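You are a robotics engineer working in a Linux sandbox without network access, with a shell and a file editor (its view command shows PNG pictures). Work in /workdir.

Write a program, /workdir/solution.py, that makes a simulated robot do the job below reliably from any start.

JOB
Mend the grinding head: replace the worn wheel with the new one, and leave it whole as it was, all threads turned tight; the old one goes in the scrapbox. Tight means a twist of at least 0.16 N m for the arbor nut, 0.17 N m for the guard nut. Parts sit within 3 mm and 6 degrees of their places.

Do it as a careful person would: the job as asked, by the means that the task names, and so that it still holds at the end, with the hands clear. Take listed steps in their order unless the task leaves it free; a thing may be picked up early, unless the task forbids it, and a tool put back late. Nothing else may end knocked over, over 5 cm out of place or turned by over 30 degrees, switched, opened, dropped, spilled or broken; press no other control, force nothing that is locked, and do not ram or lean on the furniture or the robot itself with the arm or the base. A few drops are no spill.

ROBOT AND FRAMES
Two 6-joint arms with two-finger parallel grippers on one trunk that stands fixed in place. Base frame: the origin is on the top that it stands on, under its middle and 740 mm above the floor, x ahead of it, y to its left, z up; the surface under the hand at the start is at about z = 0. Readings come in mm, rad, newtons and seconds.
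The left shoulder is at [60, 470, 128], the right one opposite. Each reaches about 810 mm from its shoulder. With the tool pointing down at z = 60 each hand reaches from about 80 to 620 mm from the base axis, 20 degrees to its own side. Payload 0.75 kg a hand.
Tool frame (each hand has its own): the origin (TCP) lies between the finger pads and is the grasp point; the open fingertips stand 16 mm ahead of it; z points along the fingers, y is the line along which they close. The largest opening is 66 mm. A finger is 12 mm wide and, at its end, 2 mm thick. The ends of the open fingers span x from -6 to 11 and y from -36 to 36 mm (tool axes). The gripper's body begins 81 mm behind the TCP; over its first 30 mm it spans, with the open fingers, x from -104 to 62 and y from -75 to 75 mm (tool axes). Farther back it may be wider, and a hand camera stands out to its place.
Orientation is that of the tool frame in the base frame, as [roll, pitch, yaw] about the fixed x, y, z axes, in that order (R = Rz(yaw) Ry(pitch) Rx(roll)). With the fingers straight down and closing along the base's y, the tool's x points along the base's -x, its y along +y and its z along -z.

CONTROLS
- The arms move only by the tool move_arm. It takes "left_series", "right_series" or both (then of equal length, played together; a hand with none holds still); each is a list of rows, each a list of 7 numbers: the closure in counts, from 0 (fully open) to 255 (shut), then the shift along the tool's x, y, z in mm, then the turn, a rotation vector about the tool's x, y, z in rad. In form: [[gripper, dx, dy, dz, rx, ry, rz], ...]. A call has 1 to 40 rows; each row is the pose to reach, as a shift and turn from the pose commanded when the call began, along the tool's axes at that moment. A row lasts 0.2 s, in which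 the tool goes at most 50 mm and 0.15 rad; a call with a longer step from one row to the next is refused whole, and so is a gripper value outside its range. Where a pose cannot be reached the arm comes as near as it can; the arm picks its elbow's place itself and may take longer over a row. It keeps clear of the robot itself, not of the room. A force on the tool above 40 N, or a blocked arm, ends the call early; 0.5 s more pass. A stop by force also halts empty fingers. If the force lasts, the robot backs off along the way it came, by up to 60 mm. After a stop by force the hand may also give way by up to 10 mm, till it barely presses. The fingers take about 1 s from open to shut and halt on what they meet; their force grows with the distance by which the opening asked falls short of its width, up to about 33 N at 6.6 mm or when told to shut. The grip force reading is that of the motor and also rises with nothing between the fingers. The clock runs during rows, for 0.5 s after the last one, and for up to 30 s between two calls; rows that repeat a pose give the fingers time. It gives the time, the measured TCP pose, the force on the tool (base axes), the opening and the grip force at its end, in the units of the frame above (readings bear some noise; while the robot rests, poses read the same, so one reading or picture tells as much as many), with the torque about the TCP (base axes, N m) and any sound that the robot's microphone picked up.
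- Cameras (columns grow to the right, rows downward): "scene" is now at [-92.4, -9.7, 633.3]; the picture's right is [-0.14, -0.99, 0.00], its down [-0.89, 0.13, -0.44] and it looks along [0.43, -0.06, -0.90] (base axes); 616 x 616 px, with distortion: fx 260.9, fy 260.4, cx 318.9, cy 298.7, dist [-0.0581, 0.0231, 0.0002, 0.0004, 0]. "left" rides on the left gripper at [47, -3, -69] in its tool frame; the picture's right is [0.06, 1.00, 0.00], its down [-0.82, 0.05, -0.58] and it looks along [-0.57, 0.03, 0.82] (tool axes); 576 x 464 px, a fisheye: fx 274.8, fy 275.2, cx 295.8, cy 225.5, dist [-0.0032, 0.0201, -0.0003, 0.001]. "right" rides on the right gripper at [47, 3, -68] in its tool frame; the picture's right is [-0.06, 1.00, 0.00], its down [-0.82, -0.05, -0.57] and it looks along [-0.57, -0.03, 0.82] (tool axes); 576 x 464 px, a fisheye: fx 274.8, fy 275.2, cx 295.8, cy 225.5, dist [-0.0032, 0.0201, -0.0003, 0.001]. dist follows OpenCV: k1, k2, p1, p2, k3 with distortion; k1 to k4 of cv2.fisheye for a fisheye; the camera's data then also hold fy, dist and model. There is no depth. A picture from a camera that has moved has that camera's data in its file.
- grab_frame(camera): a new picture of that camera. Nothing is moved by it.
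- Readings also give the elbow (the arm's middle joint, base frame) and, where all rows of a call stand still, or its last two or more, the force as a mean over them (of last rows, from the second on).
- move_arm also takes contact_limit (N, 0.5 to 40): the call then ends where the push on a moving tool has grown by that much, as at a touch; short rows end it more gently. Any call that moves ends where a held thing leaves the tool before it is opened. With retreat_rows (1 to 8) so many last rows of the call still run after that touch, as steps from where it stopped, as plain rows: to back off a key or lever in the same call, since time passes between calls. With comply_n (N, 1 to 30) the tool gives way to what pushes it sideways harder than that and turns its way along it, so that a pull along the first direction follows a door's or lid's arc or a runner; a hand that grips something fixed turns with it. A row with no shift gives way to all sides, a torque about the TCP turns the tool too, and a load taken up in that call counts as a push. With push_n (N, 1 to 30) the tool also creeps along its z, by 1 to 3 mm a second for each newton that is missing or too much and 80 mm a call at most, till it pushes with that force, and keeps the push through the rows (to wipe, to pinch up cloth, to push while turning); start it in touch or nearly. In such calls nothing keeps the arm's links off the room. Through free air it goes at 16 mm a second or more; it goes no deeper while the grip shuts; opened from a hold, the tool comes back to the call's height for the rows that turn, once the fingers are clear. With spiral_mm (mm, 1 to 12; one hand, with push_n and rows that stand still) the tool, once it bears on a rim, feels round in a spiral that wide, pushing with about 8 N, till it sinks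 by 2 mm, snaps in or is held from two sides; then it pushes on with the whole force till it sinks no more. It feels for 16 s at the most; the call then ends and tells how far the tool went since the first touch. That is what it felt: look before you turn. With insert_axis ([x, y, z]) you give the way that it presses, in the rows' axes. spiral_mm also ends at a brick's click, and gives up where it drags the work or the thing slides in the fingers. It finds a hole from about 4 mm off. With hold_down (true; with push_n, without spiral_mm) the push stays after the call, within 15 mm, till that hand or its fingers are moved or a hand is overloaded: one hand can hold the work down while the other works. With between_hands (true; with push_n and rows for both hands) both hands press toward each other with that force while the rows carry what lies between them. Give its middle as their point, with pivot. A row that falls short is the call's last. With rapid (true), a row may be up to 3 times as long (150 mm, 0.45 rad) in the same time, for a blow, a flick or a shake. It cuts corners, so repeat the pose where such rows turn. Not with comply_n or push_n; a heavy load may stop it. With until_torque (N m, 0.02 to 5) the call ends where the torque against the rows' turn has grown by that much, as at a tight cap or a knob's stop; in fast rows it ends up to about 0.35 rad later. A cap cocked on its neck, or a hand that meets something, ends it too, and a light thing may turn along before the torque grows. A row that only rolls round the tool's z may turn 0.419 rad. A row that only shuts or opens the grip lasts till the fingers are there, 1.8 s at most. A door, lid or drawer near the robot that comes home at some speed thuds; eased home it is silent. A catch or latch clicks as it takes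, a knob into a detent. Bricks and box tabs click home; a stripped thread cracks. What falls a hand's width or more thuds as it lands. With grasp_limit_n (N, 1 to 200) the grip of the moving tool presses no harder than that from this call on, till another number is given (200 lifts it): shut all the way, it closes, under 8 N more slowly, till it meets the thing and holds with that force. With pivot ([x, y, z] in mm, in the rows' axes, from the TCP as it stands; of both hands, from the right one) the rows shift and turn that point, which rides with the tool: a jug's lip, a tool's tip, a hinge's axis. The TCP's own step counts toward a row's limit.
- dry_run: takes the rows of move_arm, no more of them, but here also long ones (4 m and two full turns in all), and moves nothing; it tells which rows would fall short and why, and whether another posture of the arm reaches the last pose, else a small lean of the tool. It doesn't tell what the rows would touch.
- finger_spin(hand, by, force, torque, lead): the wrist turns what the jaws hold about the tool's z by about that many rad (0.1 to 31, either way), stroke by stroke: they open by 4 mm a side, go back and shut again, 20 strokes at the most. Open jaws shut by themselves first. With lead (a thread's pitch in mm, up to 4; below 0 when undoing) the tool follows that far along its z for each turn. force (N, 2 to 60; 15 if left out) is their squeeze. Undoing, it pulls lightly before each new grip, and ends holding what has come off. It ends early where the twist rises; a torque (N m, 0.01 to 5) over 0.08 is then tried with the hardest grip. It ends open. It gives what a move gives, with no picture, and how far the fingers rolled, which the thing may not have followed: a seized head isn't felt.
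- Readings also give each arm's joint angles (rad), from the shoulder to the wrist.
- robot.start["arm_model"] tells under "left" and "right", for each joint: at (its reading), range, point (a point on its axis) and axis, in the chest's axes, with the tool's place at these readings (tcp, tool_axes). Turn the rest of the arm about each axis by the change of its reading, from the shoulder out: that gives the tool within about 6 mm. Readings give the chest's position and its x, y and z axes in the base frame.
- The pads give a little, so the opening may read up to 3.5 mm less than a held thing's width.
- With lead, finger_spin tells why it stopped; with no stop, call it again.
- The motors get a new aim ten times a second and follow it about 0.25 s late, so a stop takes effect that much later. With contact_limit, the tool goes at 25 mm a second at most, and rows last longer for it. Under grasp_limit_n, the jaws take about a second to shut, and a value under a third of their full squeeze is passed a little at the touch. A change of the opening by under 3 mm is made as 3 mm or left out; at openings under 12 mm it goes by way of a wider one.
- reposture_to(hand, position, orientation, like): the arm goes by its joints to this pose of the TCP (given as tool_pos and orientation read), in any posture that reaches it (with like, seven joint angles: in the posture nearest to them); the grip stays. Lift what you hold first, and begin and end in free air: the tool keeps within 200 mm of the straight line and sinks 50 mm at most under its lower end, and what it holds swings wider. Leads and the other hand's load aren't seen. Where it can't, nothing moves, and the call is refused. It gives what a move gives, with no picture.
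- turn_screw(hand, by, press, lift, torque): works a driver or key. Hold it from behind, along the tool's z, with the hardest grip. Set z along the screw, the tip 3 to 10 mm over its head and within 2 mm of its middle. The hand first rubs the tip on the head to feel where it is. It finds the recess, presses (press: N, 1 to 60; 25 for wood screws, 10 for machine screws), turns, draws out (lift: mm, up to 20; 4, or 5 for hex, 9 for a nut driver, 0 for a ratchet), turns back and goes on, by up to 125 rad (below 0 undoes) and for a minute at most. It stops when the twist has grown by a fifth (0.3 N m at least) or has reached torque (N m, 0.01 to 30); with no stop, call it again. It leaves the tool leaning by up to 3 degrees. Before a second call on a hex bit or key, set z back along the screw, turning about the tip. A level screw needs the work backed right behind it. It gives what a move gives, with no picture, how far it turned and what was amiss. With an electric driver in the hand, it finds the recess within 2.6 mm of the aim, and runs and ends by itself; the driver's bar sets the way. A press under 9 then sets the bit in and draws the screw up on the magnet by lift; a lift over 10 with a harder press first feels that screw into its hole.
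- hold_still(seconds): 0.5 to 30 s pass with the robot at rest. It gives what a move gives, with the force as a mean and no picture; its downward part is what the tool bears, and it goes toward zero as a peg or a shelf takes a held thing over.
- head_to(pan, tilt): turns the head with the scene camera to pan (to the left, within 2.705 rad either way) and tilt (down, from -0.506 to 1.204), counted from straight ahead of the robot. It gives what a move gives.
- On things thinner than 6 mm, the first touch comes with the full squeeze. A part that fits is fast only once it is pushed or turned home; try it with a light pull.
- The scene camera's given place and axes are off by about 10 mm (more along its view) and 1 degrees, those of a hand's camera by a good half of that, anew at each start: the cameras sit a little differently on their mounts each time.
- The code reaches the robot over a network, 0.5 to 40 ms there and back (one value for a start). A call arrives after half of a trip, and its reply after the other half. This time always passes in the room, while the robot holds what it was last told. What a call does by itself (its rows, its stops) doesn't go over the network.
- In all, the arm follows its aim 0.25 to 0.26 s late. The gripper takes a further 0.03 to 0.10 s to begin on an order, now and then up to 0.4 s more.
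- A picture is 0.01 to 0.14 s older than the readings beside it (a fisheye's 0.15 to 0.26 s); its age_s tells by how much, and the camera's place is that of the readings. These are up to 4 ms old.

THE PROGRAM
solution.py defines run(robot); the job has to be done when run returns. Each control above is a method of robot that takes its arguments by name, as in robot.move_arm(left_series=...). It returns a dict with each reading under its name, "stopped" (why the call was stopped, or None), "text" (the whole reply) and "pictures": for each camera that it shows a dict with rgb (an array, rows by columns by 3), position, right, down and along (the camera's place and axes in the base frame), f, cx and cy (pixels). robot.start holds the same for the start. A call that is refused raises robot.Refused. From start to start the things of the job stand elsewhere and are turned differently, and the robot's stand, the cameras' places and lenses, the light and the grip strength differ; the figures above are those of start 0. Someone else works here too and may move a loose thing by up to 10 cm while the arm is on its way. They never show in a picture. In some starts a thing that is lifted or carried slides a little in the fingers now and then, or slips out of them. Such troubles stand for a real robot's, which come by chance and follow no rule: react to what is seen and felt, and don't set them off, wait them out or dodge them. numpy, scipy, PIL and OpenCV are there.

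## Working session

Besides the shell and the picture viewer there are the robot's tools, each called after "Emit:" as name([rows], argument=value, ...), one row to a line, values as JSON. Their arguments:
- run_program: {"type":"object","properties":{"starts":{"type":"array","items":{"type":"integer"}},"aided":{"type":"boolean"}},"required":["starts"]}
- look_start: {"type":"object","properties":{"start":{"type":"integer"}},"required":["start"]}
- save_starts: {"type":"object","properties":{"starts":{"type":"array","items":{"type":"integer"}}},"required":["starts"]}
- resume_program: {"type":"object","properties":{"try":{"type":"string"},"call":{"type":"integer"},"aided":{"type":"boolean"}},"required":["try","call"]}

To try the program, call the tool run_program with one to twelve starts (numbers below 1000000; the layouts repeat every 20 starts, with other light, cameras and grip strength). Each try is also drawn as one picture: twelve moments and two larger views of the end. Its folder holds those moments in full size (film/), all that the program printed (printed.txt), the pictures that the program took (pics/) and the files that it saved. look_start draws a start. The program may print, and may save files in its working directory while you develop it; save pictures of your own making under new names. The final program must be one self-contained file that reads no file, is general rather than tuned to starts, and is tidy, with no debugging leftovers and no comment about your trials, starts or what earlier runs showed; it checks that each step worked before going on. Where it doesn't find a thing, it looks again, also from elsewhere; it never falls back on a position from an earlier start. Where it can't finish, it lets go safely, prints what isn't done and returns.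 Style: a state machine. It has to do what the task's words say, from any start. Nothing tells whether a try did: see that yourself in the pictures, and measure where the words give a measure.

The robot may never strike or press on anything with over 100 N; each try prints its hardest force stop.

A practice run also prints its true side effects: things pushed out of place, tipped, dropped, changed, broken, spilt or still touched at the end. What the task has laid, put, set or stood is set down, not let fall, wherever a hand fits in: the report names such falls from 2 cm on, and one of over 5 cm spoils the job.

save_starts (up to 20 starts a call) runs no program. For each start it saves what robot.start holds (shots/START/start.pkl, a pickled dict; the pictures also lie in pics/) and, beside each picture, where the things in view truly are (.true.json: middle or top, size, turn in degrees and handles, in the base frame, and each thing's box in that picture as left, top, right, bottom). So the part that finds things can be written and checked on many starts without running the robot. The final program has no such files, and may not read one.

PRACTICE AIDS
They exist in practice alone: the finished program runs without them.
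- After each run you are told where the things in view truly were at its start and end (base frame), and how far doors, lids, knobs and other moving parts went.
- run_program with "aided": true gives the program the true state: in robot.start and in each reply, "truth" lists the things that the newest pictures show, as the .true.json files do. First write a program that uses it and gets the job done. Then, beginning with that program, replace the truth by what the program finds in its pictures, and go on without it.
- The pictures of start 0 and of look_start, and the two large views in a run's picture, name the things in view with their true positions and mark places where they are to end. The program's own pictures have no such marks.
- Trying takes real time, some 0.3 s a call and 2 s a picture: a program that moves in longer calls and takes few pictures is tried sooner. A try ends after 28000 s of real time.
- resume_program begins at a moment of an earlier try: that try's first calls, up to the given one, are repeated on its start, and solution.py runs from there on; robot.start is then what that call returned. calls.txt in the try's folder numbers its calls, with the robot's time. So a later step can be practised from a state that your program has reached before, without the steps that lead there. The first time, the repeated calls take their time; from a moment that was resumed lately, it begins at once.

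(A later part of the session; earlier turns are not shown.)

View /workdir/view/all0.png

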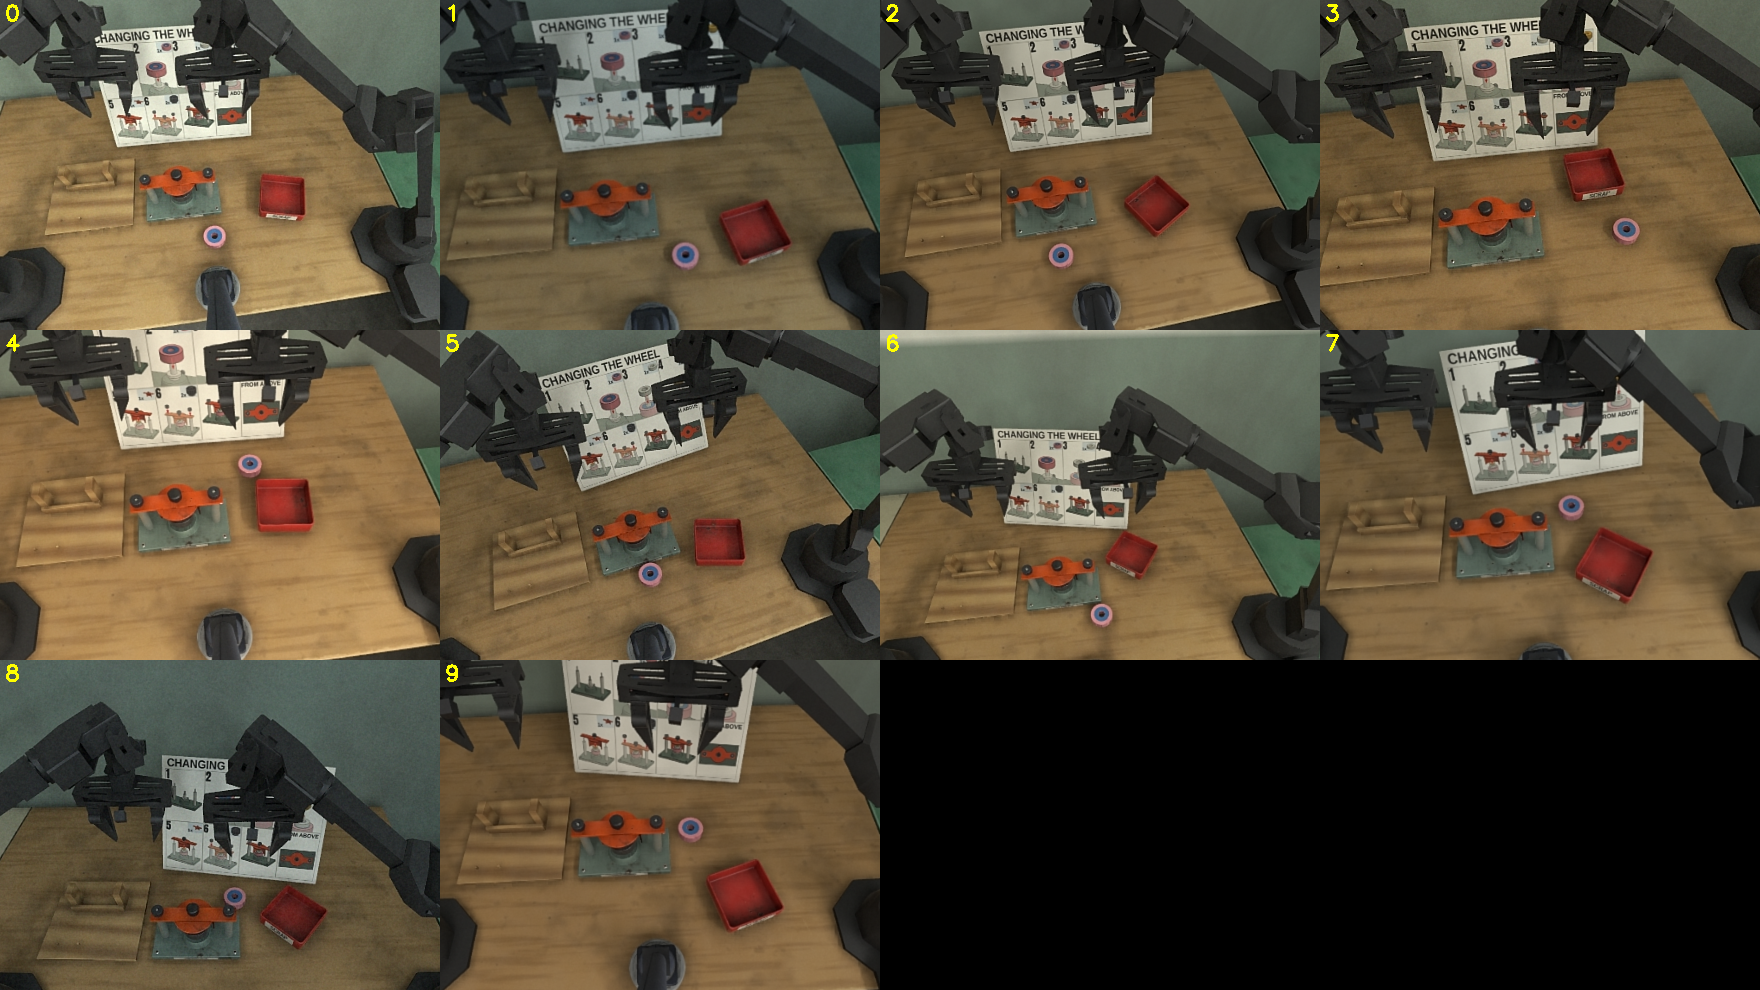

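View /workdir/view/all1.png

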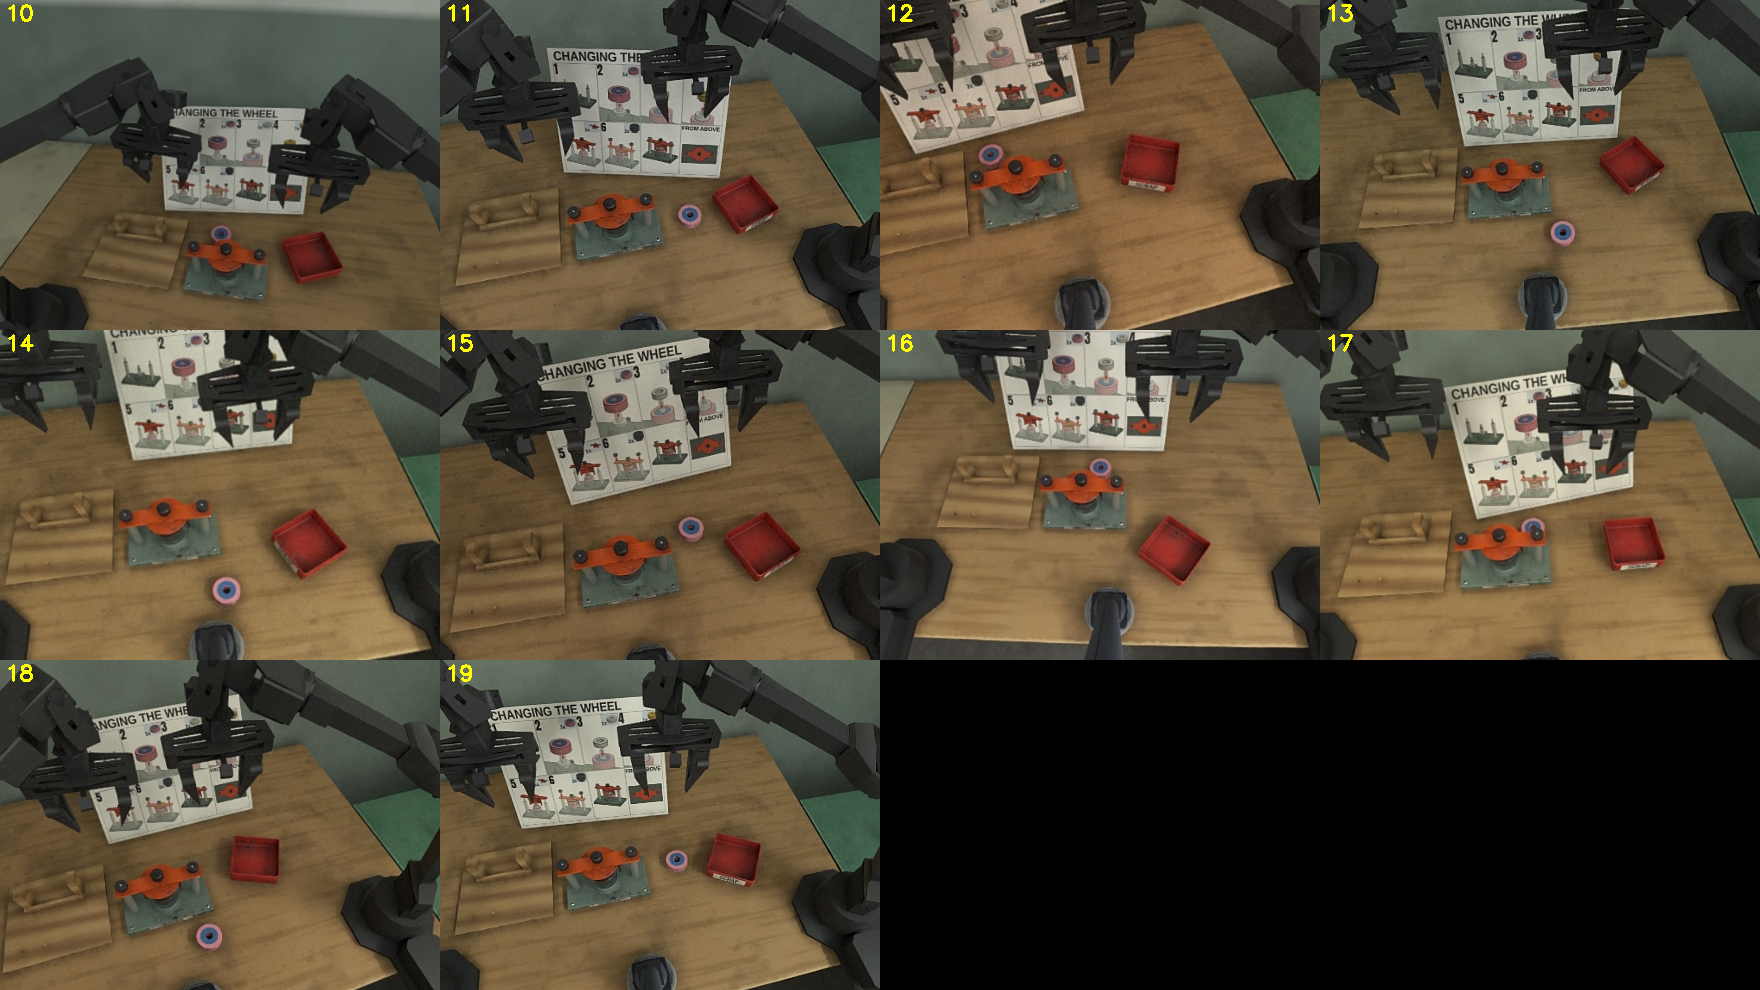

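```bash
cd /workdir; python3 -c "
import cv2,numpy as np
a=cv2.imread('shots/0/pics/000_left.png'); b=cv2.imread('shots/0/pics/000_right.png')
a=cv2.rotate(a,cv2.ROTATE_180); b=cv2.rotate(b,cv2.ROTATE_180)
cv2.imwrite('view/a.png',cv2.resize(np.hstack([a,b]),None,fx=1.7,fy=1.7,interpolation=cv2.INTER_CUBIC))
"; python3 -c "
import pickle
for s in range(20):
    st=pickle.load(open(f'/workdir/shots/{s}/start.pkl','rb'))
    for c in ('scene','left','right'):
        p=st['pictures'][c]; print(s,c,p['rgb'].shape,p['f'],p['fy'],p['cx'],p['cy'],p['dist'],p['model'])
"
```

```text
0 scene (616, 616, 3) 260.9 260.4 318.9 298.7 [-0.0581  0.0231  0.0002  0.0004  0.    ] radial
0 left (464, 576, 3) 274.8 275.2 295.8 225.5 [-0.0032  0.0201 -0.0003  0.001 ] fisheye
0 right (464, 576, 3) 274.8 275.2 295.8 225.5 [-0.0032  0.0201 -0.0003  0.001 ] fisheye
1 scene (616, 616, 3) 322.2 321.6 318.9 298.7 [-0.0581  0.0231  0.0002  0.0004  0.    ] radial
1 left (464, 576, 3) 274.8 275.2 295.8 225.5 [-0.0032  0.0201 -0.0003  0.001 ] fisheye
1 right (464, 576, 3) 274.8 275.2 295.8 225.5 [-0.0032  0.0201 -0.0003  0.001 ] fisheye
2 scene (616, 616, 3) 283.2 282.7 318.9 298.7 [-0.0581  0.0231  0.0002  0.0004  0.    ] radial
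2 left (464, 576, 3) 274.8 275.2 295.8 225.5 [-0.0032  0.0201 -0.0003  0.001 ] fisheye
2 right (464, 576, 3) 274.8 275.2 295.8 225.5 [-0.0032  0.0201 -0.0003  0.001 ] fisheye
3 scene (616, 616, 3) 335.5 334.9 318.9 298.7 [-0.0581  0.0231  0.0002  0.0004  0.    ] radial
3 left (464, 576, 3) 274.8 275.2 295.8 225.5 [-0.0032  0.0201 -0.0003  0.001 ] fisheye
3 right (464, 576, 3) 274.8 275.2 295.8 225.5 [-0.0032  0.0201 -0.0003  0.001 ] fisheye
4 scene (616, 616, 3) 319.3 318.7 318.9 298.7 [-0.0581  0.0231  0.0002  0.0004  0.    ] radial
4 left (464, 576, 3) 274.8 275.2 295.8 225.5 [-0.0032  0.0201 -0.0003  0.001 ] fisheye
4 right (464, 576, 3) 274.8 275.2 295.8 225.5 [-0.0032  0.0201 -0.0003  0.001 ] fisheye
5 scene (616, 616, 3) 282.8 282.2 318.9 298.7 [-0.0581  0.0231  0.0002  0.0004  0.    ] radial
5 left (464, 576, 3) 274.8 275.2 295.8 225.5 [-0.0032  0.0201 -0.0003  0.001 ] fisheye
5 right (464, 576, 3) 274.8 275.2 295.8 225.5 [-0.0032  0.0201 -0.0003  0.001 ] fisheye
6 scene (616, 616, 3) 249.4 248.9 318.9 298.7 [-0.0581  0.0231  0.0002  0.0004  0.    ] radial
6 left (464, 576, 3) 274.8 275.2 295.8 225.5 [-0.0032  0.0201 -0.0003  0.001 ] fisheye
6 right (464, 576, 3) 274.8 275.2 295.8 225.5 [-0.0032  0.0201 -0.0003  0.001 ] fisheye
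7 scene (616, 616, 3) 335.9 335.3 318.9 298.7 [-0.0581  0.0231  0.0002  0.0004  0.    ] radial
7 left (464, 576, 3) 274.8 275.2 295.8 225.5 [-0.0032  0.0201 -0.0003  0.001 ] fisheye
7 right (464, 576, 3) 274.8 275.2 295.8 225.5 [-0.0032  0.0201 -0.0003  0.001 ] fisheye
8 scene (616, 616, 3) 307.6 307.0 318.9 298.7 [-0.0581  0.0231  0.0002  0.0004  0.    ] radial
8 left (464, 576, 3) 274.8 275.2 295.8 225.5 [-0.0032  0.0201 -0.0003  0.001 ] fisheye
8 right (464, 576, 3) 274.8 275.2 295.8 225.5 [-0.0032  0.0201 -0.0003  0.001 ] fisheye
9 scene (616, 616, 3) 312.4 311.8 318.9 298.7 [-0.0581  0.0231  0.0002  0.0004  0.    ] radial
9 left (464, 576, 3) 274.8 275.2 295.8 225.5 [-0.0032  0.0201 -0.0003  0.001 ] fisheye
9 right (464, 576, 3) 274.8 275.2 295.8 225.5 [-0.0032  0.0201 -0.0003  0.001 ] fisheye
10 scene (616, 616, 3) 279.9 279.4 318.9 298.7 [-0.0581  0.0231  0.0002  0.0004  0.    ] radial
10 left (464, 576, 3) 274.8 275.2 295.8 225.5 [-0.0032  0.0201 -0.0003  0.001 ] fisheye
10 right (464, 576, 3) 274.8 275.2 295.8 225.5 [-0.0032  0.0201 -0.0003  0.001 ] fisheye
11 scene (616, 616, 3) 295.9 295.3 318.9 298.7 [-0.0581  0.0231  0.0002  0.0004  0.    ] radial
11 left (464, 576, 3) 274.8 275.2 295.8 225.5 [-0.0032  0.0201 -0.0003  0.001 ] fisheye
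11 right (464, 576, 3) 274.8 275.2 295.8 225.5 [-0.0032  0.0201 -0.0003  0.001 ] fisheye
12 scene (616, 616, 3) 318.2 317.6 318.9 298.7 [-0.0581  0.0231  0.0002  0.0004  0.    ] radial
12 left (464, 576, 3) 274.8 275.2 295.8 225.5 [-0.0032  0.0201 -0.0003  0.001 ] fisheye
12 right (464, 576, 3) 274.8 275.2 295.8 225.5 [-0.0032  0.0201 -0.0003  0.001 ] fisheye
13 scene (616, 616, 3) 289.8 289.3 318.9 298.7 [-0.0581  0.0231  0.0002  0.0004  0.    ] radial
13 left (464, 576, 3) 274.8 275.2 295.8 225.5 [-0.0032  0.0201 -0.0003  0.001 ] fisheye
13 right (464, 576, 3) 274.8 275.2 295.8 225.5 [-0.0032  0.0201 -0.0003  0.001 ] fisheye
14 scene (616, 616, 3) 325.5 324.9 318.9 298.7 [-0.0581  0.0231  0.0002  0.0004  0.    ] radial
14 left (464, 576, 3) 274.8 275.2 295.8 225.5 [-0.0032  0.0201 -0.0003  0.001 ] fisheye
14 right (464, 576, 3) 274.8 275.2 295.8 225.5 [-0.0032  0.0201 -0.0003  0.001 ] fisheye
15 scene (616, 616, 3) 321.5 320.9 318.9 298.7 [-0.0581  0.0231  0.0002  0.0004  0.    ] radial
15 left (464, 576, 3) 274.8 275.2 295.8 225.5 [-0.0032  0.0201 -0.0003  0.001 ] fisheye
15 right (464, 576, 3) 274.8 275.2 295.8 225.5 [-0.0032  0.0201 -0.0003  0.001 ] fisheye
16 scene (616, 616, 3) 278.1 277.6 318.9 298.7 [-0.0581  0.0231  0.0002  0.0004  0.    ] radial
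16 left (464, 576, 3) 274.8 275.2 295.8 225.5 [-0.0032  0.0201 -0.0003  0.001 ] fisheye
16 right (464, 576, 3) 274.8 275.2 295.8 225.5 [-0.0032  0.0201 -0.0003  0.001 ] fisheye
17 scene (616, 616, 3) 309.6 309.0 318.9 298.7 [-0.0581  0.0231  0.0002  0.0004  0.    ] radial
17 left (464, 576, 3) 274.8 275.2 295.8 225.5 [-0.0032  0.0201 -0.0003  0.001 ] fisheye
17 right (464, 576, 3) 274.8 275.2 295.8 225.5 [-0.0032  0.0201 -0.0003  0.001 ] fisheye
18 scene (616, 616, 3) 295.9 295.3 318.9 298.7 [-0.0581  0.0231  0.0002  0.0004  0.    ] radial
18 left (464, 576, 3) 274.8 275.2 295.8 225.5 [-0.0032  0.0201 -0.0003  0.001 ] fisheye
18 right (464, 576, 3) 274.8 275.2 295.8 225.5 [-0.0032  0.0201 -0.0003  0.001 ] fisheye
19 scene (616, 616, 3) 283.4 282.8 318.9 298.7 [-0.0581  0.0231  0.0002  0.0004  0.    ] radial
19 left (464, 576, 3) 274.8 275.2 295.8 225.5 [-0.0032  0.0201 -0.0003  0.001 ] fisheye
19 right (464, 576, 3) 274.8 275.2 295.8 225.5 [-0.0032  0.0201 -0.0003  0.001 ] fisheye
```

View /workdir/view/a.png

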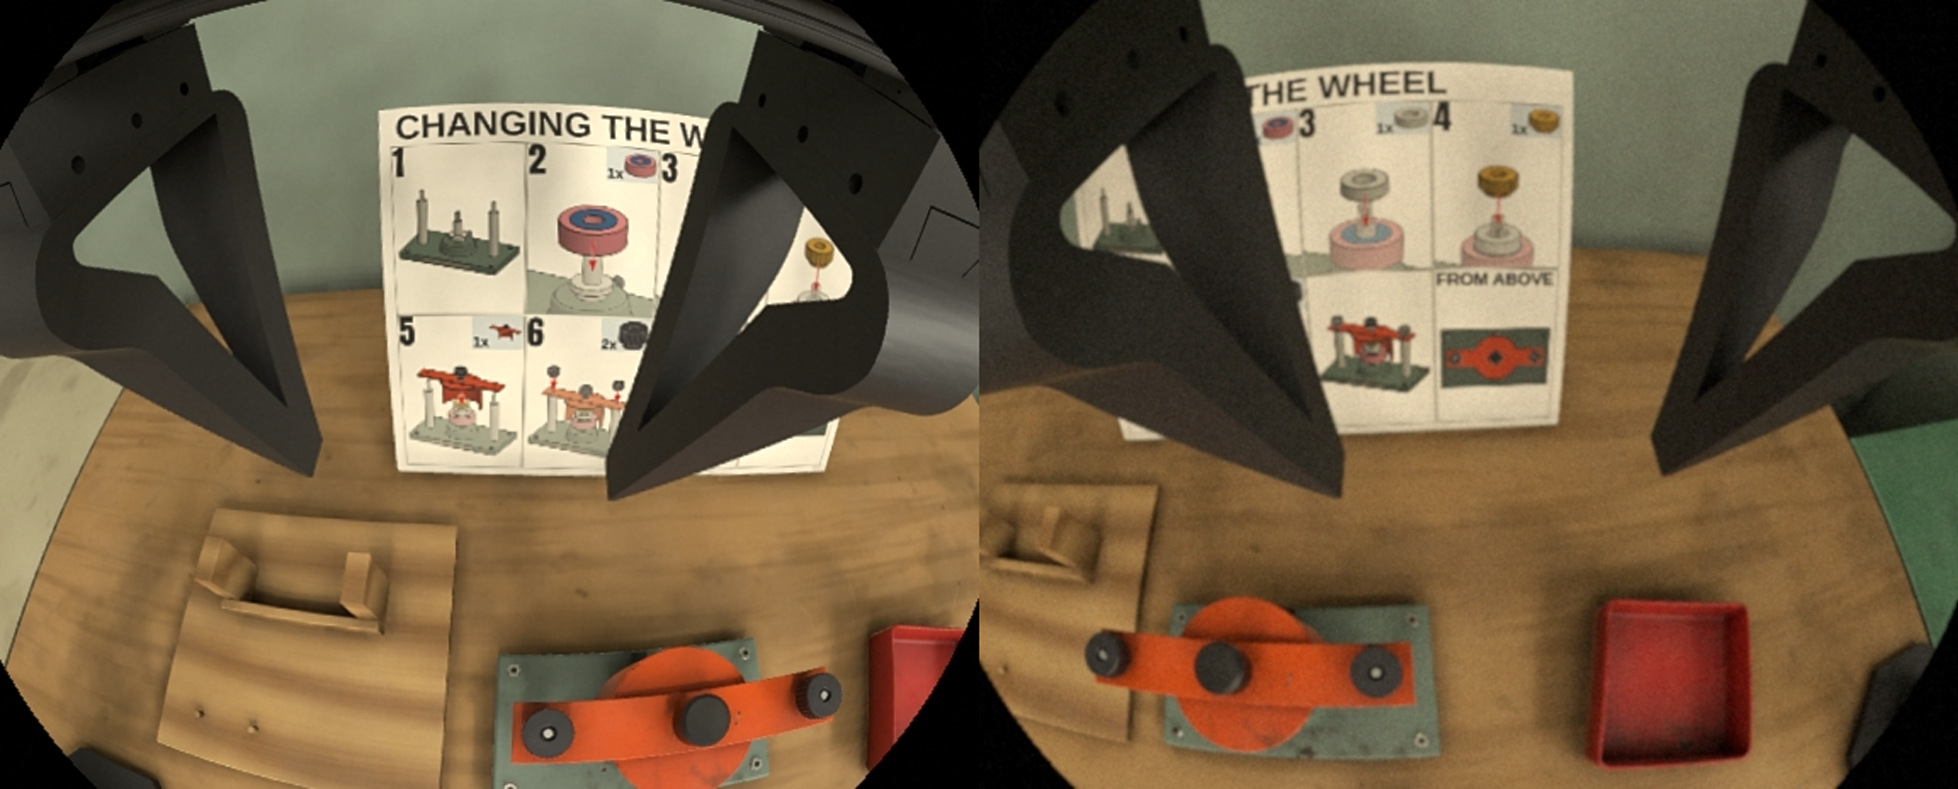

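```bash
mkdir -p /workdir/dev; cd /workdir; cat > dev/base.py <<'EOF'
import time, pickle
import numpy as np
import cv2
from scipy.spatial.transform import Rotation as Rot

DOWN = np.array([[-1., 0, 0], [0, 1, 0], [0, 0, -1]])
def rz(a): return Rot.from_rotvec([0, 0, a]).as_matrix()
def ry(a): return Rot.from_rotvec([0, a, 0]).as_matrix()
def rx(a): return Rot.from_rotvec([a, 0, 0]).as_matrix()
def rv(R): return Rot.from_matrix(R).as_rotvec()
def rm(v): return Rot.from_rotvec(v).as_matrix()
np.set_printoptions(precision=2, suppress=True, linewidth=200)

class X:
    def __init__(s, robot):
        s.r = robot; s.last = robot.start; s.n = 0
        s.cmd = {h: s.meas(h) for h in ('left', 'right')}
        s.g = {'left': 0, 'right': 0}
    def meas(s, h):
        return np.array(s.last[h + '_tool_pos'], float), Rot.from_euler('xyz', s.last[h + '_orientation']).as_matrix()
    def show(s, h, tag=''):
        p, R = s.meas(h); c, C = s.cmd[h]
        L = s.last
        print(tag, h, 't', L['t'], 'p', p, 'p-cmd', p - c, 'rot err deg', np.degrees(rv(R @ C.T)), 'F', L[h + '_contact_force'], 'T', L[h + '_torque'], 'open', L[h + '_opening'], L[h + '_gripper_force'], 'stop', L['stopped'])
    def go(s, h, p, R=None, g=None, step=30, rstep=0.12, hold=0, **kw):
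        c, C = s.cmd[h]
        p = np.array(p, float); R = C if R is None else R
        if g is not None: s.g[h] = g
        d = C.T @ (p - c); w = rv(C.T @ R)
        n = max(1, int(np.ceil(max(np.linalg.norm(d) / step, np.linalg.norm(w) / rstep))))
        rows = [[s.g[h]] + list(map(float, d * (i + 1) / n)) + list(map(float, w * (i + 1) / n)) for i in range(n)]
        rows += [rows[-1]] * hold
        s.last = s.r.move_arm(**{h + '_series': rows}, **kw)
        s.cmd[h] = (p, R)
        s.show(h)
        if s.last['stopped']:
            print(s.last['text'])
            s.cmd[h] = s.meas(h)
        return s.last
    def snap(s, cam, name):
        r = s.r.grab_frame(camera=cam)
        pic = r['pictures'][cam]
        d = {k: v for k, v in s.last.items() if k != 'pictures'}
        d['pic'] = dict(pic); d['truth2'] = r.get('truth')
        pickle.dump(d, open(f'{name}.pkl', 'wb'))
        cv2.imwrite(f'{name}.png', pic['rgb'][..., ::-1])
        return pic
EOF
cat > dev/e1.py <<'EOF'
def run(robot):
    x = X(robot)
    print(robot.start.keys())
    t0 = time.time()
    r = x.go('right', [250, -250, 285], DOWN)
    print(r['text']); print(r.keys(), type(r['pictures']), list(r['pictures'].keys()), time.time() - t0)
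    print(robot.dry_run(left_series=[[0, 0, 0, 100, 0, 0, 0]])['text'])
    x.go('left', [255, 65, 220], DOWN); x.snap('left', 'top1')
    x.go('left', [285, 65, 180], DOWN); x.snap('left', 'top2')
    x.go('left', [290, 315, 170], DOWN); x.snap('left', 'board1')
    x.go('left', [260, 350, 90], DOWN); x.snap('left', 'board2')
    x.go('left', [290, 315, 285], DOWN)
    x.snap('scene', 'scene1')
    x.go('right', [330, -30, 260], ry(-0.6) @ DOWN); x.snap('right', 'leaf1')
    x.go('right', [400, 90, 260], ry(-0.6) @ DOWN); x.snap('right', 'leaf2')
    x.go('right', [420, 0, 200], ry(-0.6) @ DOWN); x.snap('right', 'leaf3')
    x.go('right', [330, -30, 260], DOWN)
    x.go('right', [170, 30, 200], DOWN)
    x.go('right', [170, 50, 90], DOWN); x.snap('right', 'side1')
    x.go('right', [170, 50, 60], DOWN); x.snap('right', 'side2')
    x.go('right', [170, 50, 220], DOWN)
    x.go('right', [255, -80, 220], rz(1.57) @ DOWN)
    x.go('right', [255, -70, 100], rz(1.57) @ DOWN); x.snap('right', 'side3')
    x.go('right', [255, -80, 220], rz(1.57) @ DOWN)
    x.go('right', [350, 65, 220], rz(3.0) @ DOWN)
    x.go('right', [350, 65, 80], rz(3.0) @ DOWN); x.snap('right', 'side4')
    x.go('right', [350, 65, 220], rz(3.0) @ DOWN)
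    print(x.last['text'])
    print(x.last.get('truth'))
EOF
cat dev/base.py dev/e1.py > solution.py
```

```text
(no output)
```

Emit:
run_program(starts=[0], aided=true)

```text
start 0: the program ran to its end; ended at 34 s after 33 calls; force stops 0; side effects: none; picture: runs/002_start0/film.png
truly, at the start (base frame, mm): wheel guard middle [255.0, 65.0, 90.0], turned -90.0 degrees; new wheel middle [133.0, -8.0, 10.0], turned 102.0 degrees; guard nut middle [255.0, 139.0, 118.0], turned -90.0 degrees; guard nut middle [255.0, -9.0, 118.0], turned -90.0 degrees; worn wheel middle [255.0, 65.0, 55.0], turned -90.0 degrees; scrapbox top [221.0, -203.0, 4.0], turned -104.0 degrees; guard rest middle [341.0, 315.0, 42.0], turned -90.0 degrees; guard board middle [305.0, 315.0, 9.0], turned -90.0 degrees; scrapbox middle [221.0, -203.0, 18.0], turned -104.0 degrees; wheel change leaflet middle [560.0, 46.0, 133.0], turned -91.0 degrees
truly, at the end (base frame, mm): wheel guard middle [255.0, 65.0, 90.0], turned -90.0 degrees; new wheel middle [117.0, 91.0, 10.0], turned 100.0 degrees; guard nut middle [255.0, 139.0, 118.0], turned -90.0 degrees; guard nut middle [255.0, -9.0, 118.0], turned -90.0 degrees; worn wheel middle [255.0, 65.0, 55.0], turned -90.0 degrees; scrapbox top [221.0, -203.0, 4.0], turned -104.0 degrees; guard rest middle [341.0, 315.0, 42.0], turned -90.0 degrees; wheel change leaflet middle [560.0, 46.0, 133.0], turned -91.0 degrees; guard board middle [305.0, 315.0, 9.0], turned -90.0 degrees; scrapbox middle [221.0, -203.0, 18.0], turned -104.0 degrees
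 [0.03, -0.02, -0.04] open 65.9 0.1 stop None
 right t 32.9 p [307.5  -3.4  71.4] p-cmd [-42.5 -68.4  -8.6] rot err deg [-0.94  0.54 -0.02] F [3.7, 5.3, 0.5] T [-0.1, 0.04, 0.0] open 65.9 0.0 stop None
 right t 34.5 p [309.2  -3.5 218.8] p-cmd [-40.8 -68.5  -1.2] rot err deg [-0.19  0.14 -0.31] F [-2.3, -3.5, -1.9] T [0.08, 0.01, 0.03] open 65.9 0.0 stop None
t: 34.5
left_tool_pos: [287.8, 315.5, 287.0]
left_orientation: [-3.133, 0.005, -3.14]
left_contact_force: [-0.7, 0.1, 0.2]
left_torque: [-0.04, -0.07, -0.03]
left_opening: 65.9
left_gripper_force: 0.1
left_joint angles: [0.592, -0.267, 0.0, 1.658, 0.005, 1.74, 0.593]
left_elbow: [42.0, 482.0, 433.0]
right_tool_pos: [309.2, -3.5, 218.8]
right_orientation: [3.138, 0.002, -0.147]
right_contact_force: [-2.3, -3.5, -1.9]
right_torque: [0.08, 0.01, 0.03]
right_opening: 65.9
right_gripper_force: 0.0
right_joint angles: [1.08, 0.803, 0.0, 0.339, 0.0, 2.004, -1.916]
right_elbow: [181.0, -242.9, 294.0]
right joints allow a turn about the tool's z of: [4.887, -1.047]
chest position: [-0.1, -0.1, 128.1]
chest axes: [[1.0, 0.0, 0.0], [0.0, 1.0, 0.0], [0.0, 0.0, 1.0]]
head pan, tilt: [-0.141, 1.121]
[{'name': 'wheel guard', 'centre': [255.0, 65.0, 90.0], 'size': [180.0, 84.0, 90.0], 'yaw': -90.0, 'tilt': 0, 'foot_top_z': [45.0, 135.0]}, {'name': 'new wheel', 'centre': [117.0, 91.0, 10.0], 'size': [56.0, 56.0, 19.0], 'yaw': 100.0, 'tilt': 0, 'foot_top_z': [0.0, 19.0]}, {'name': 'guard nut', 'centre': [255.0, 139.0, 118.0], 'size': [24.0, 24.0, 17.0], 'yaw': -90.0, 'tilt': 0, 'foot_top_z': [110.0, 127.0]}, {'name': 'guard nut', 'centre': [255.0, -9.0, 118.0], 'size': [24.0, 24.0, 17.0], 'yaw': -90.0, 'tilt': 0, 'foot_top_z': [110.0, 127.0]}, {'name': 'worn wheel', 'centre': [255.0, 65.0, 55.0], 'size': [56.0, 56.0, 19.0], 'yaw': -90.0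, 'tilt': 0, 'foot_top_z': [45.0, 64.0]}, {'name': 'scrapbox', 'top': [221.0, -203.0, 4.0], 'size': [112.0, 112.0], 'yaw': -104.0}, {'name': 'guard rest', 'centre': [341.0, 315.0, 42.0], 'size': [132.0, 44.0, 64.0], 'yaw': -90.0, 'tilt': 0, 'foot_top_z': [10.0, 74.0]}, {'name': 'wheel change leaflet', 'centre': [560.0, 46.0, 133.0], 'size': [420.0, 193.0, 265.0], 'yaw': -91.0, 'tilt': 0, 'foot_top_z': [0.0, 265.0]}, {'name': 'guard board', 'centre': [305.0, 315.0, 9.0], 'size': [230.0, 220.0, 18.0], 'yaw': -90.0, 'tilt': 0, 'foot_top_z': [0.0, 18.0]}, {'name': 'scrapbox', 'centre': [221.0, -203.0, 18.0], 'size': [120.0, 120.0, 35.0], 'yaw': -104.0, 'tilt': 0, 'foot_top_z': [0.0, 35.0]}]
```

```bash
cd /workdir; ls -R runs/002_start0 | head -120; cat runs/002_start0/printed.txt | cut -c1-400; cat runs/002_start0/calls.txt | cut -c1-200
```

```text
runs/002_start0:
board1.pkl
board1.png
board2.pkl
board2.png
calls.txt
film
film.png
leaf1.pkl
leaf1.png
leaf2.pkl
leaf2.png
leaf3.pkl
leaf3.png
pics
printed.txt
scene1.pkl
scene1.png
side1.pkl
side1.png
side2.pkl
side2.png
side3.pkl
side3.png
side4.pkl
side4.png
solution.py
top1.pkl
top1.png
top2.pkl
top2.png

runs/002_start0/film:
00_0s.png
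01_7s.png
02_7s.png
03_10s.png
04_16s.png
05_16s.png
06_22s.png
07_22s.png
08_28s.png
09_34s.png
10_34s.png
11_34s.png

runs/002_start0/pics:
000_left.json
000_left.png
000_right.json
000_right.png
000_scene.json
000_scene.png
004_left.json
004_left.png
006_left.json
006_left.png
009_left.json
009_left.png
011_left.json
011_left.png
013_scene.json
013_scene.png
015_right.json
015_right.png
017_right.json
017_right.png
019_right.json
019_right.png
024_right.json
024_right.png
026_right.json
026_right.png
031_right.json
031_right.png
036_right.json
036_right.png
dict_keys(['stopped', 'text', 't', 'left_tool_pos', 'left_orientation', 'left_contact_force', 'left_torque', 'left_opening', 'left_gripper_force', 'left_joint angles', 'left_elbow', 'right_tool_pos', 'right_orientation', 'right_contact_force', 'right_torque', 'right_opening', 'right_gripper_force', 'right_joint angles', 'right_elbow', 'chest position', 'chest axes', 'head pan, tilt', 'truth', 'pic
 right t 1.9 p [ 252.3 -246.9  283.5] p-cmd [ 2.3  3.1 -1.5] rot err deg [-0.09  0.29  0.09] F [1.9, 3.0, 2.8] T [-0.09, 0.03, -0.05] open 65.9 0.0 stop None
t: 1.9
left_tool_pos: [311.2, 170.2, 285.4]
left_orientation: [3.131, -0.007, -3.142]
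left_contact_force: [-0.4, 0.7, 0.0]
left_torque: [0.0, 0.0, 0.03]
left_opening: 65.9
left_gripper_force: 0.0
left_joint angles: [0.874, 0.143, 0.0, 1.197, 0.0, 1.813, 0.873]
left_elbow: [125.1, 392.0, 417.0]
right_tool_pos: [252.3, -246.9, 283.5]
right_orientation: [-3.14, -0.005, -3.14]
right_contact_force: [1.9, 3.0, 2.8]
right_torque: [-0.09, 0.03, -0.05]
right_opening: 65.9
right_gripper_force: 0.0
right_joint angles: [0.859, -0.197, 0.0, 1.602, 0.003, 1.742, 0.855]
right_elbow: [60.0, -469.9, 433.9]
right joints allow a turn about the tool's z of: [2.094, -3.84]
chest position: [-0.1, -0.1, 128.1]
chest axes: [[1.0, 0.0, 0.0], [0.0, 1.0, 0.0], [0.0, 0.0, 1.0]]
head pan, tilt: [-0.141, 1.121]
dict_keys(['stopped', 'text', 't', 'left_tool_pos', 'left_orientation', 'left_contact_force', 'left_torque', 'left_opening', 'left_gripper_force', 'left_joint angles', 'left_elbow', 'right_tool_pos', 'right_orientation', 'right_contact_force', 'right_torque', 'right_opening', 'right_gripper_force', 'right_joint angles', 'right_elbow', "right joints allow a turn about the tool's z of", 'chest posit
every row is in reach
 left t 3.5 p [254.4  68.9 222. ] p-cmd [-0.6  3.9  2. ] rot err deg [ 0.32 -0.11  0.21] F [-2.9, 4.1, -2.4] T [0.09, 0.07, 0.01] open 65.9 0.1 stop None
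 left t 4.4 p [283.9  65.6 189. ] p-cmd [-1.1  0.6  9. ] rot err deg [-0.43 -0.52  0.2 ] F [0.9, -1.5, 1.1] T [0.04, 0.09, -0.01] open 65.9 0.0 stop None
 left t 6.7 p [291.8 311.6 168.8] p-cmd [ 1.8 -3.4 -1.2] rot err deg [0.21 0.52 0.09] F [3.2, -2.7, 1.7] T [0.08, 0.06, 0.03] open 65.9 0.1 stop None
 left t 8.0 p [261.6 348.4  90.7] p-cmd [ 1.6 -1.6  0.7] rot err deg [0.03 0.4  0.09] F [3.1, -2.0, 0.3] T [0.05, 0.05, 0.01] open 65.9 0.0 stop None
 left t 10.0 p [287.3 316.8 284.4] p-cmd [-2.7  1.8 -0.6] rot err deg [-0.49 -0.4   0.09] F [-2.4, 2.0, -2.8] T [-0.04, -0.05, -0.02] open 65.9 0.0 stop None
 right t 12.1 p [325.7 -33.9 263.3] p-cmd [-4.3 -3.9  3.3] rot err deg [0.17 0.46 0.02] F [-1.7, -5.0, -2.1] T [-0.09, 0.07, -0.03] open 65.9 0.1 stop None
 right t 13.3 p [356.9  23.2 265. ] p-cmd [-43.1 -66.8   5. ] rot err deg [ 0.41 -0.11  0.31] F [-1.5, -3.4, -1.3] T [0.1, 0.0, 0.05] open 65.9 0.1 stop None
 right t 14.9 p [378.3 -65.5 186.6] p-cmd [-41.7 -65.5 -13.4] rot err deg [-1.08  0.85 -0.  ] F [3.4, 5.6, 0.3] T [-0.05, 0.07, -0.05] open 65.9 0.1 stop None
 right t 16.4 p [291.1 -97.4 247.4] p-cmd [-38.9 -67.4 -12.6] rot err deg [-1.24  0.29 -0.02] F [-1.2, -0.4, -2.4] T [0.08, -0.05, -0.03] open 65.9 0.1 stop None
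 right t 18.3 p [130.9 -37.8 206.8] p-cmd [-39.1 -67.8   6.8] rot err deg [ 0.72 -0.4   0.09] F [0.6, 1.0, 1.5] T [-0.13, 0.04, 0.03] open 65.9 0.1 stop None
 right t 19.6 p [131.5 -17.1  97.8] p-cmd [-38.5 -67.1   7.8] rot err deg [ 0.78 -0.52  0.04] F [0.4, 1.3, 1.3] T [-0.09, 0.09, -0.03] open 65.9 0.0 stop None
 right t 20.4 p [130.7 -16.5  68.6] p-cmd [-39.3 -66.5   8.6] rot err deg [ 0.78 -0.52  0.04] F [-0.2, 1.4, 0.8] T [-0.09, 0.05, -0.03] open 65.9 0.1 stop None
 right t 22.1 p [128.9 -16.5 205.8] p-cmd [-41.1 -66.5 -14.2] rot err deg [-1.41 -0.23  0.09] F [0.3, 0.2, -2.1] T [0.11, 0.03, 0.01] open 65.9 0.1 stop None
 right t 25.4 p [ 214.5 -146.3  215.1] p-cmd [-40.5 -66.3  -4.9] rot err deg [-0.69  0.09 -0.14] F [2.7, 4.0, 2.3] T [-0.13, 0.07, -0.05] open 65.9 0.0 stop None
 right t 26.9 p [ 215.3 -137.6  107.1] p-cmd [-39.7 -67.6   7.1] rot err deg [ 0.8  -0.61  0.03] F [0.8, 1.7, 2.3] T [-0.1, 0.06, 0.02] open 65.9 0.0 stop None
 right t 28.4 p [ 213.7 -149.2  209.5] p-cmd [-41.3 -69.2 -10.5] rot err deg [-0.97  0.21 -0.03] F [-0.1, 0.7, -2.7] T [0.13, -0.06, -0.03] open 65.9 0.1 stop None
 right t 31.4 p [308.   -2.7 221. ] p-cmd [-42.  -67.7   1. ] rot err deg [-0.19  0.14 -0.31] F [-1.3, -3.8, -1.3] T [0.03, -0.02, -0.04] open 65.9 0.1 stop None
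 right t 32.9 p [307.5  -3.4  71.4] p-cmd [-42.5 -68.4  -8.6] rot err deg [-0.94  0.54 -0.02] F [3.7, 5.3, 0.5] T [-0.1, 0.04, 0.0] open 65.9 0.0 stop None
 right t 34.5 p [309.2  -3.5 218.8] p-cmd [-40.8 -68.5  -1.2] rot err deg [-0.19  0.14 -0.31] F [-2.3, -3.5, -1.9] T [0.08, 0.01, 0.03] open 65.9 0.0 stop None
t: 34.5
left_tool_pos: [287.8, 315.5, 287.0]
left_orientation: [-3.133, 0.005, -3.14]
left_contact_force: [-0.7, 0.1, 0.2]
left_torque: [-0.04, -0.07, -0.03]
left_opening: 65.9
left_gripper_force: 0.1
left_joint angles: [0.592, -0.267, 0.0, 1.658, 0.005, 1.74, 0.593]
left_elbow: [42.0, 482.0, 433.0]
right_tool_pos: [309.2, -3.5, 218.8]
right_orientation: [3.138, 0.002, -0.147]
right_contact_force: [-2.3, -3.5, -1.9]
right_torque: [0.08, 0.01, 0.03]
right_opening: 65.9
right_gripper_force: 0.0
right_joint angles: [1.08, 0.803, 0.0, 0.339, 0.0, 2.004, -1.916]
right_elbow: [181.0, -242.9, 294.0]
right joints allow a turn about the tool's z of: [4.887, -1.047]
chest position: [-0.1, -0.1, 128.1]
chest axes: [[1.0, 0.0, 0.0], [0.0, 1.0, 0.0], [0.0, 0.0, 1.0]]
head pan, tilt: [-0.141, 1.121]
[{'name': 'wheel guard', 'centre': [255.0, 65.0, 90.0], 'size': [180.0, 84.0, 90.0], 'yaw': -90.0, 'tilt': 0, 'foot_top_z': [45.0, 135.0]}, {'name': 'new wheel', 'centre': [117.0, 91.0, 10.0], 'size': [56.0, 56.0, 19.0], 'yaw': 100.0, 'tilt': 0, 'foot_top_z': [0.0, 19.0]}, {'name': 'guard nut', 'centre': [255.0, 139.0, 118.0], 'size': [24.0, 24.0, 17.0], 'yaw': -90.0, 'tilt': 0, 'foot_top_z': [110
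1 1.9 s move_arm
2 1.9 s dry_run
3 3.5 s move_arm
4 3.5 s grab_frame
5 4.4 s move_arm
6 4.4 s grab_frame
7 6.7 s move_arm
8 6.7 s grab_frame
9 8.0 s move_arm
10 8.1 s grab_frame
11 10.0 s move_arm
12 10.0 s grab_frame
13 12.1 s move_arm
14 12.1 s grab_frame
15 13.3 s move_arm
16 13.4 s grab_frame
17 14.9 s move_arm
18 14.9 s grab_frame
19 16.4 s move_arm
20 18.3 s move_arm
21 19.6 s move_arm
22 19.6 s grab_frame
23 20.4 s move_arm
24 20.4 s grab_frame
25 22.1 s move_arm
26 25.4 s move_arm
27 26.9 s move_arm
28 26.9 s grab_frame
29 28.4 s move_arm
30 31.4 s move_arm
31 32.9 s move_arm
32 32.9 s grab_frame
33 34.5 s move_arm
```

View /workdir/runs/002_start0/film.png

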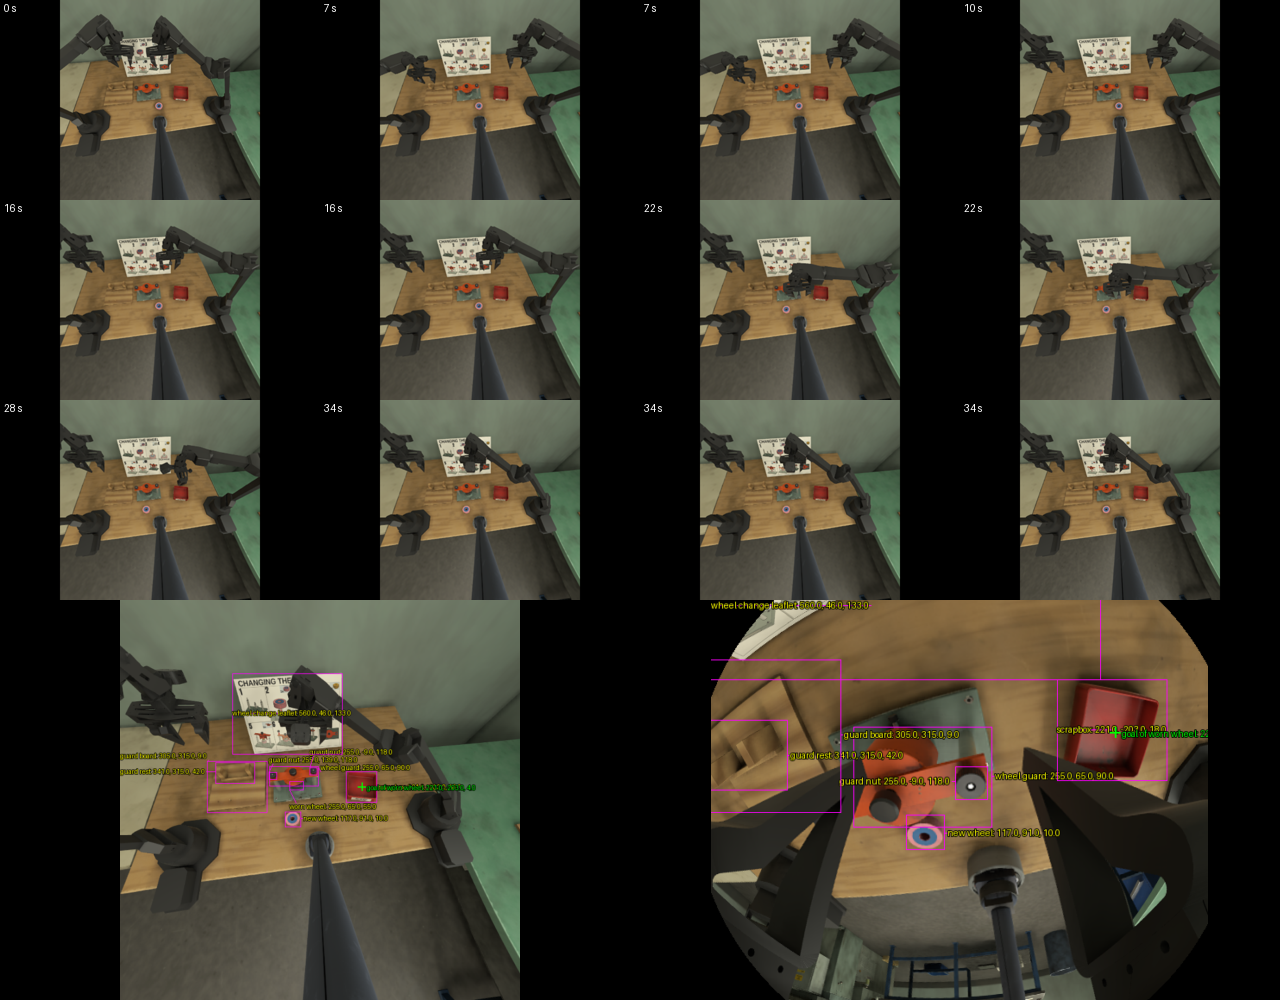

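```bash
cd /workdir; cat > dev/mont.py <<'EOF'
import sys, cv2, numpy as np
def mont(files, out, cols=2, scale=1.6, rot=False, crop=None):
    ims=[]
    for f in files:
        im=cv2.imread(f)
        if crop: im=im[crop[1]:crop[3],crop[0]:crop[2]]
        if rot: im=cv2.rotate(im,cv2.ROTATE_180)
        im=cv2.resize(im,None,fx=scale,fy=scale,interpolation=cv2.INTER_CUBIC if scale>1 else cv2.INTER_AREA)
        cv2.putText(im,f.split('/')[-1][:-4],(5,18),0,0.55,(0,255,255),1,cv2.LINE_AA)
        ims.append(im)
    H=max(i.shape[0] for i in ims); W=max(i.shape[1] for i in ims)
    ims=[np.pad(i,((0,H-i.shape[0]),(0,W-i.shape[1]),(0,0))) for i in ims]
    while len(ims)%cols: ims.append(np.zeros_like(ims[0]))
    cv2.imwrite(out,np.vstack([np.hstack(ims[i:i+cols]) for i in range(0,len(ims),cols)]))
if __name__=='__main__':
    import argparse
    a=argparse.ArgumentParser(); a.add_argument('out'); a.add_argument('files',nargs='+'); a.add_argument('-c',type=int,default=2); a.add_argument('-s',type=float,default=1.6); a.add_argument('-r',action='store_true'); a.add_argument('--crop',type=int,nargs=4)
    a=a.parse_args(); mont(a.files,a.out,a.c,a.s,a.r,a.crop)
EOF
R=runs/002_start0; python3 dev/mont.py view/a.png $R/{top1,top2,board1,board2}.png -r;  python3 dev/mont.py view/b.png $R/{leaf1,leaf2,leaf3,scene1}.png -r; python3 dev/mont.py view/c.png $R/side{1,2,3,4}.png -r
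```

```text
(no output)
```

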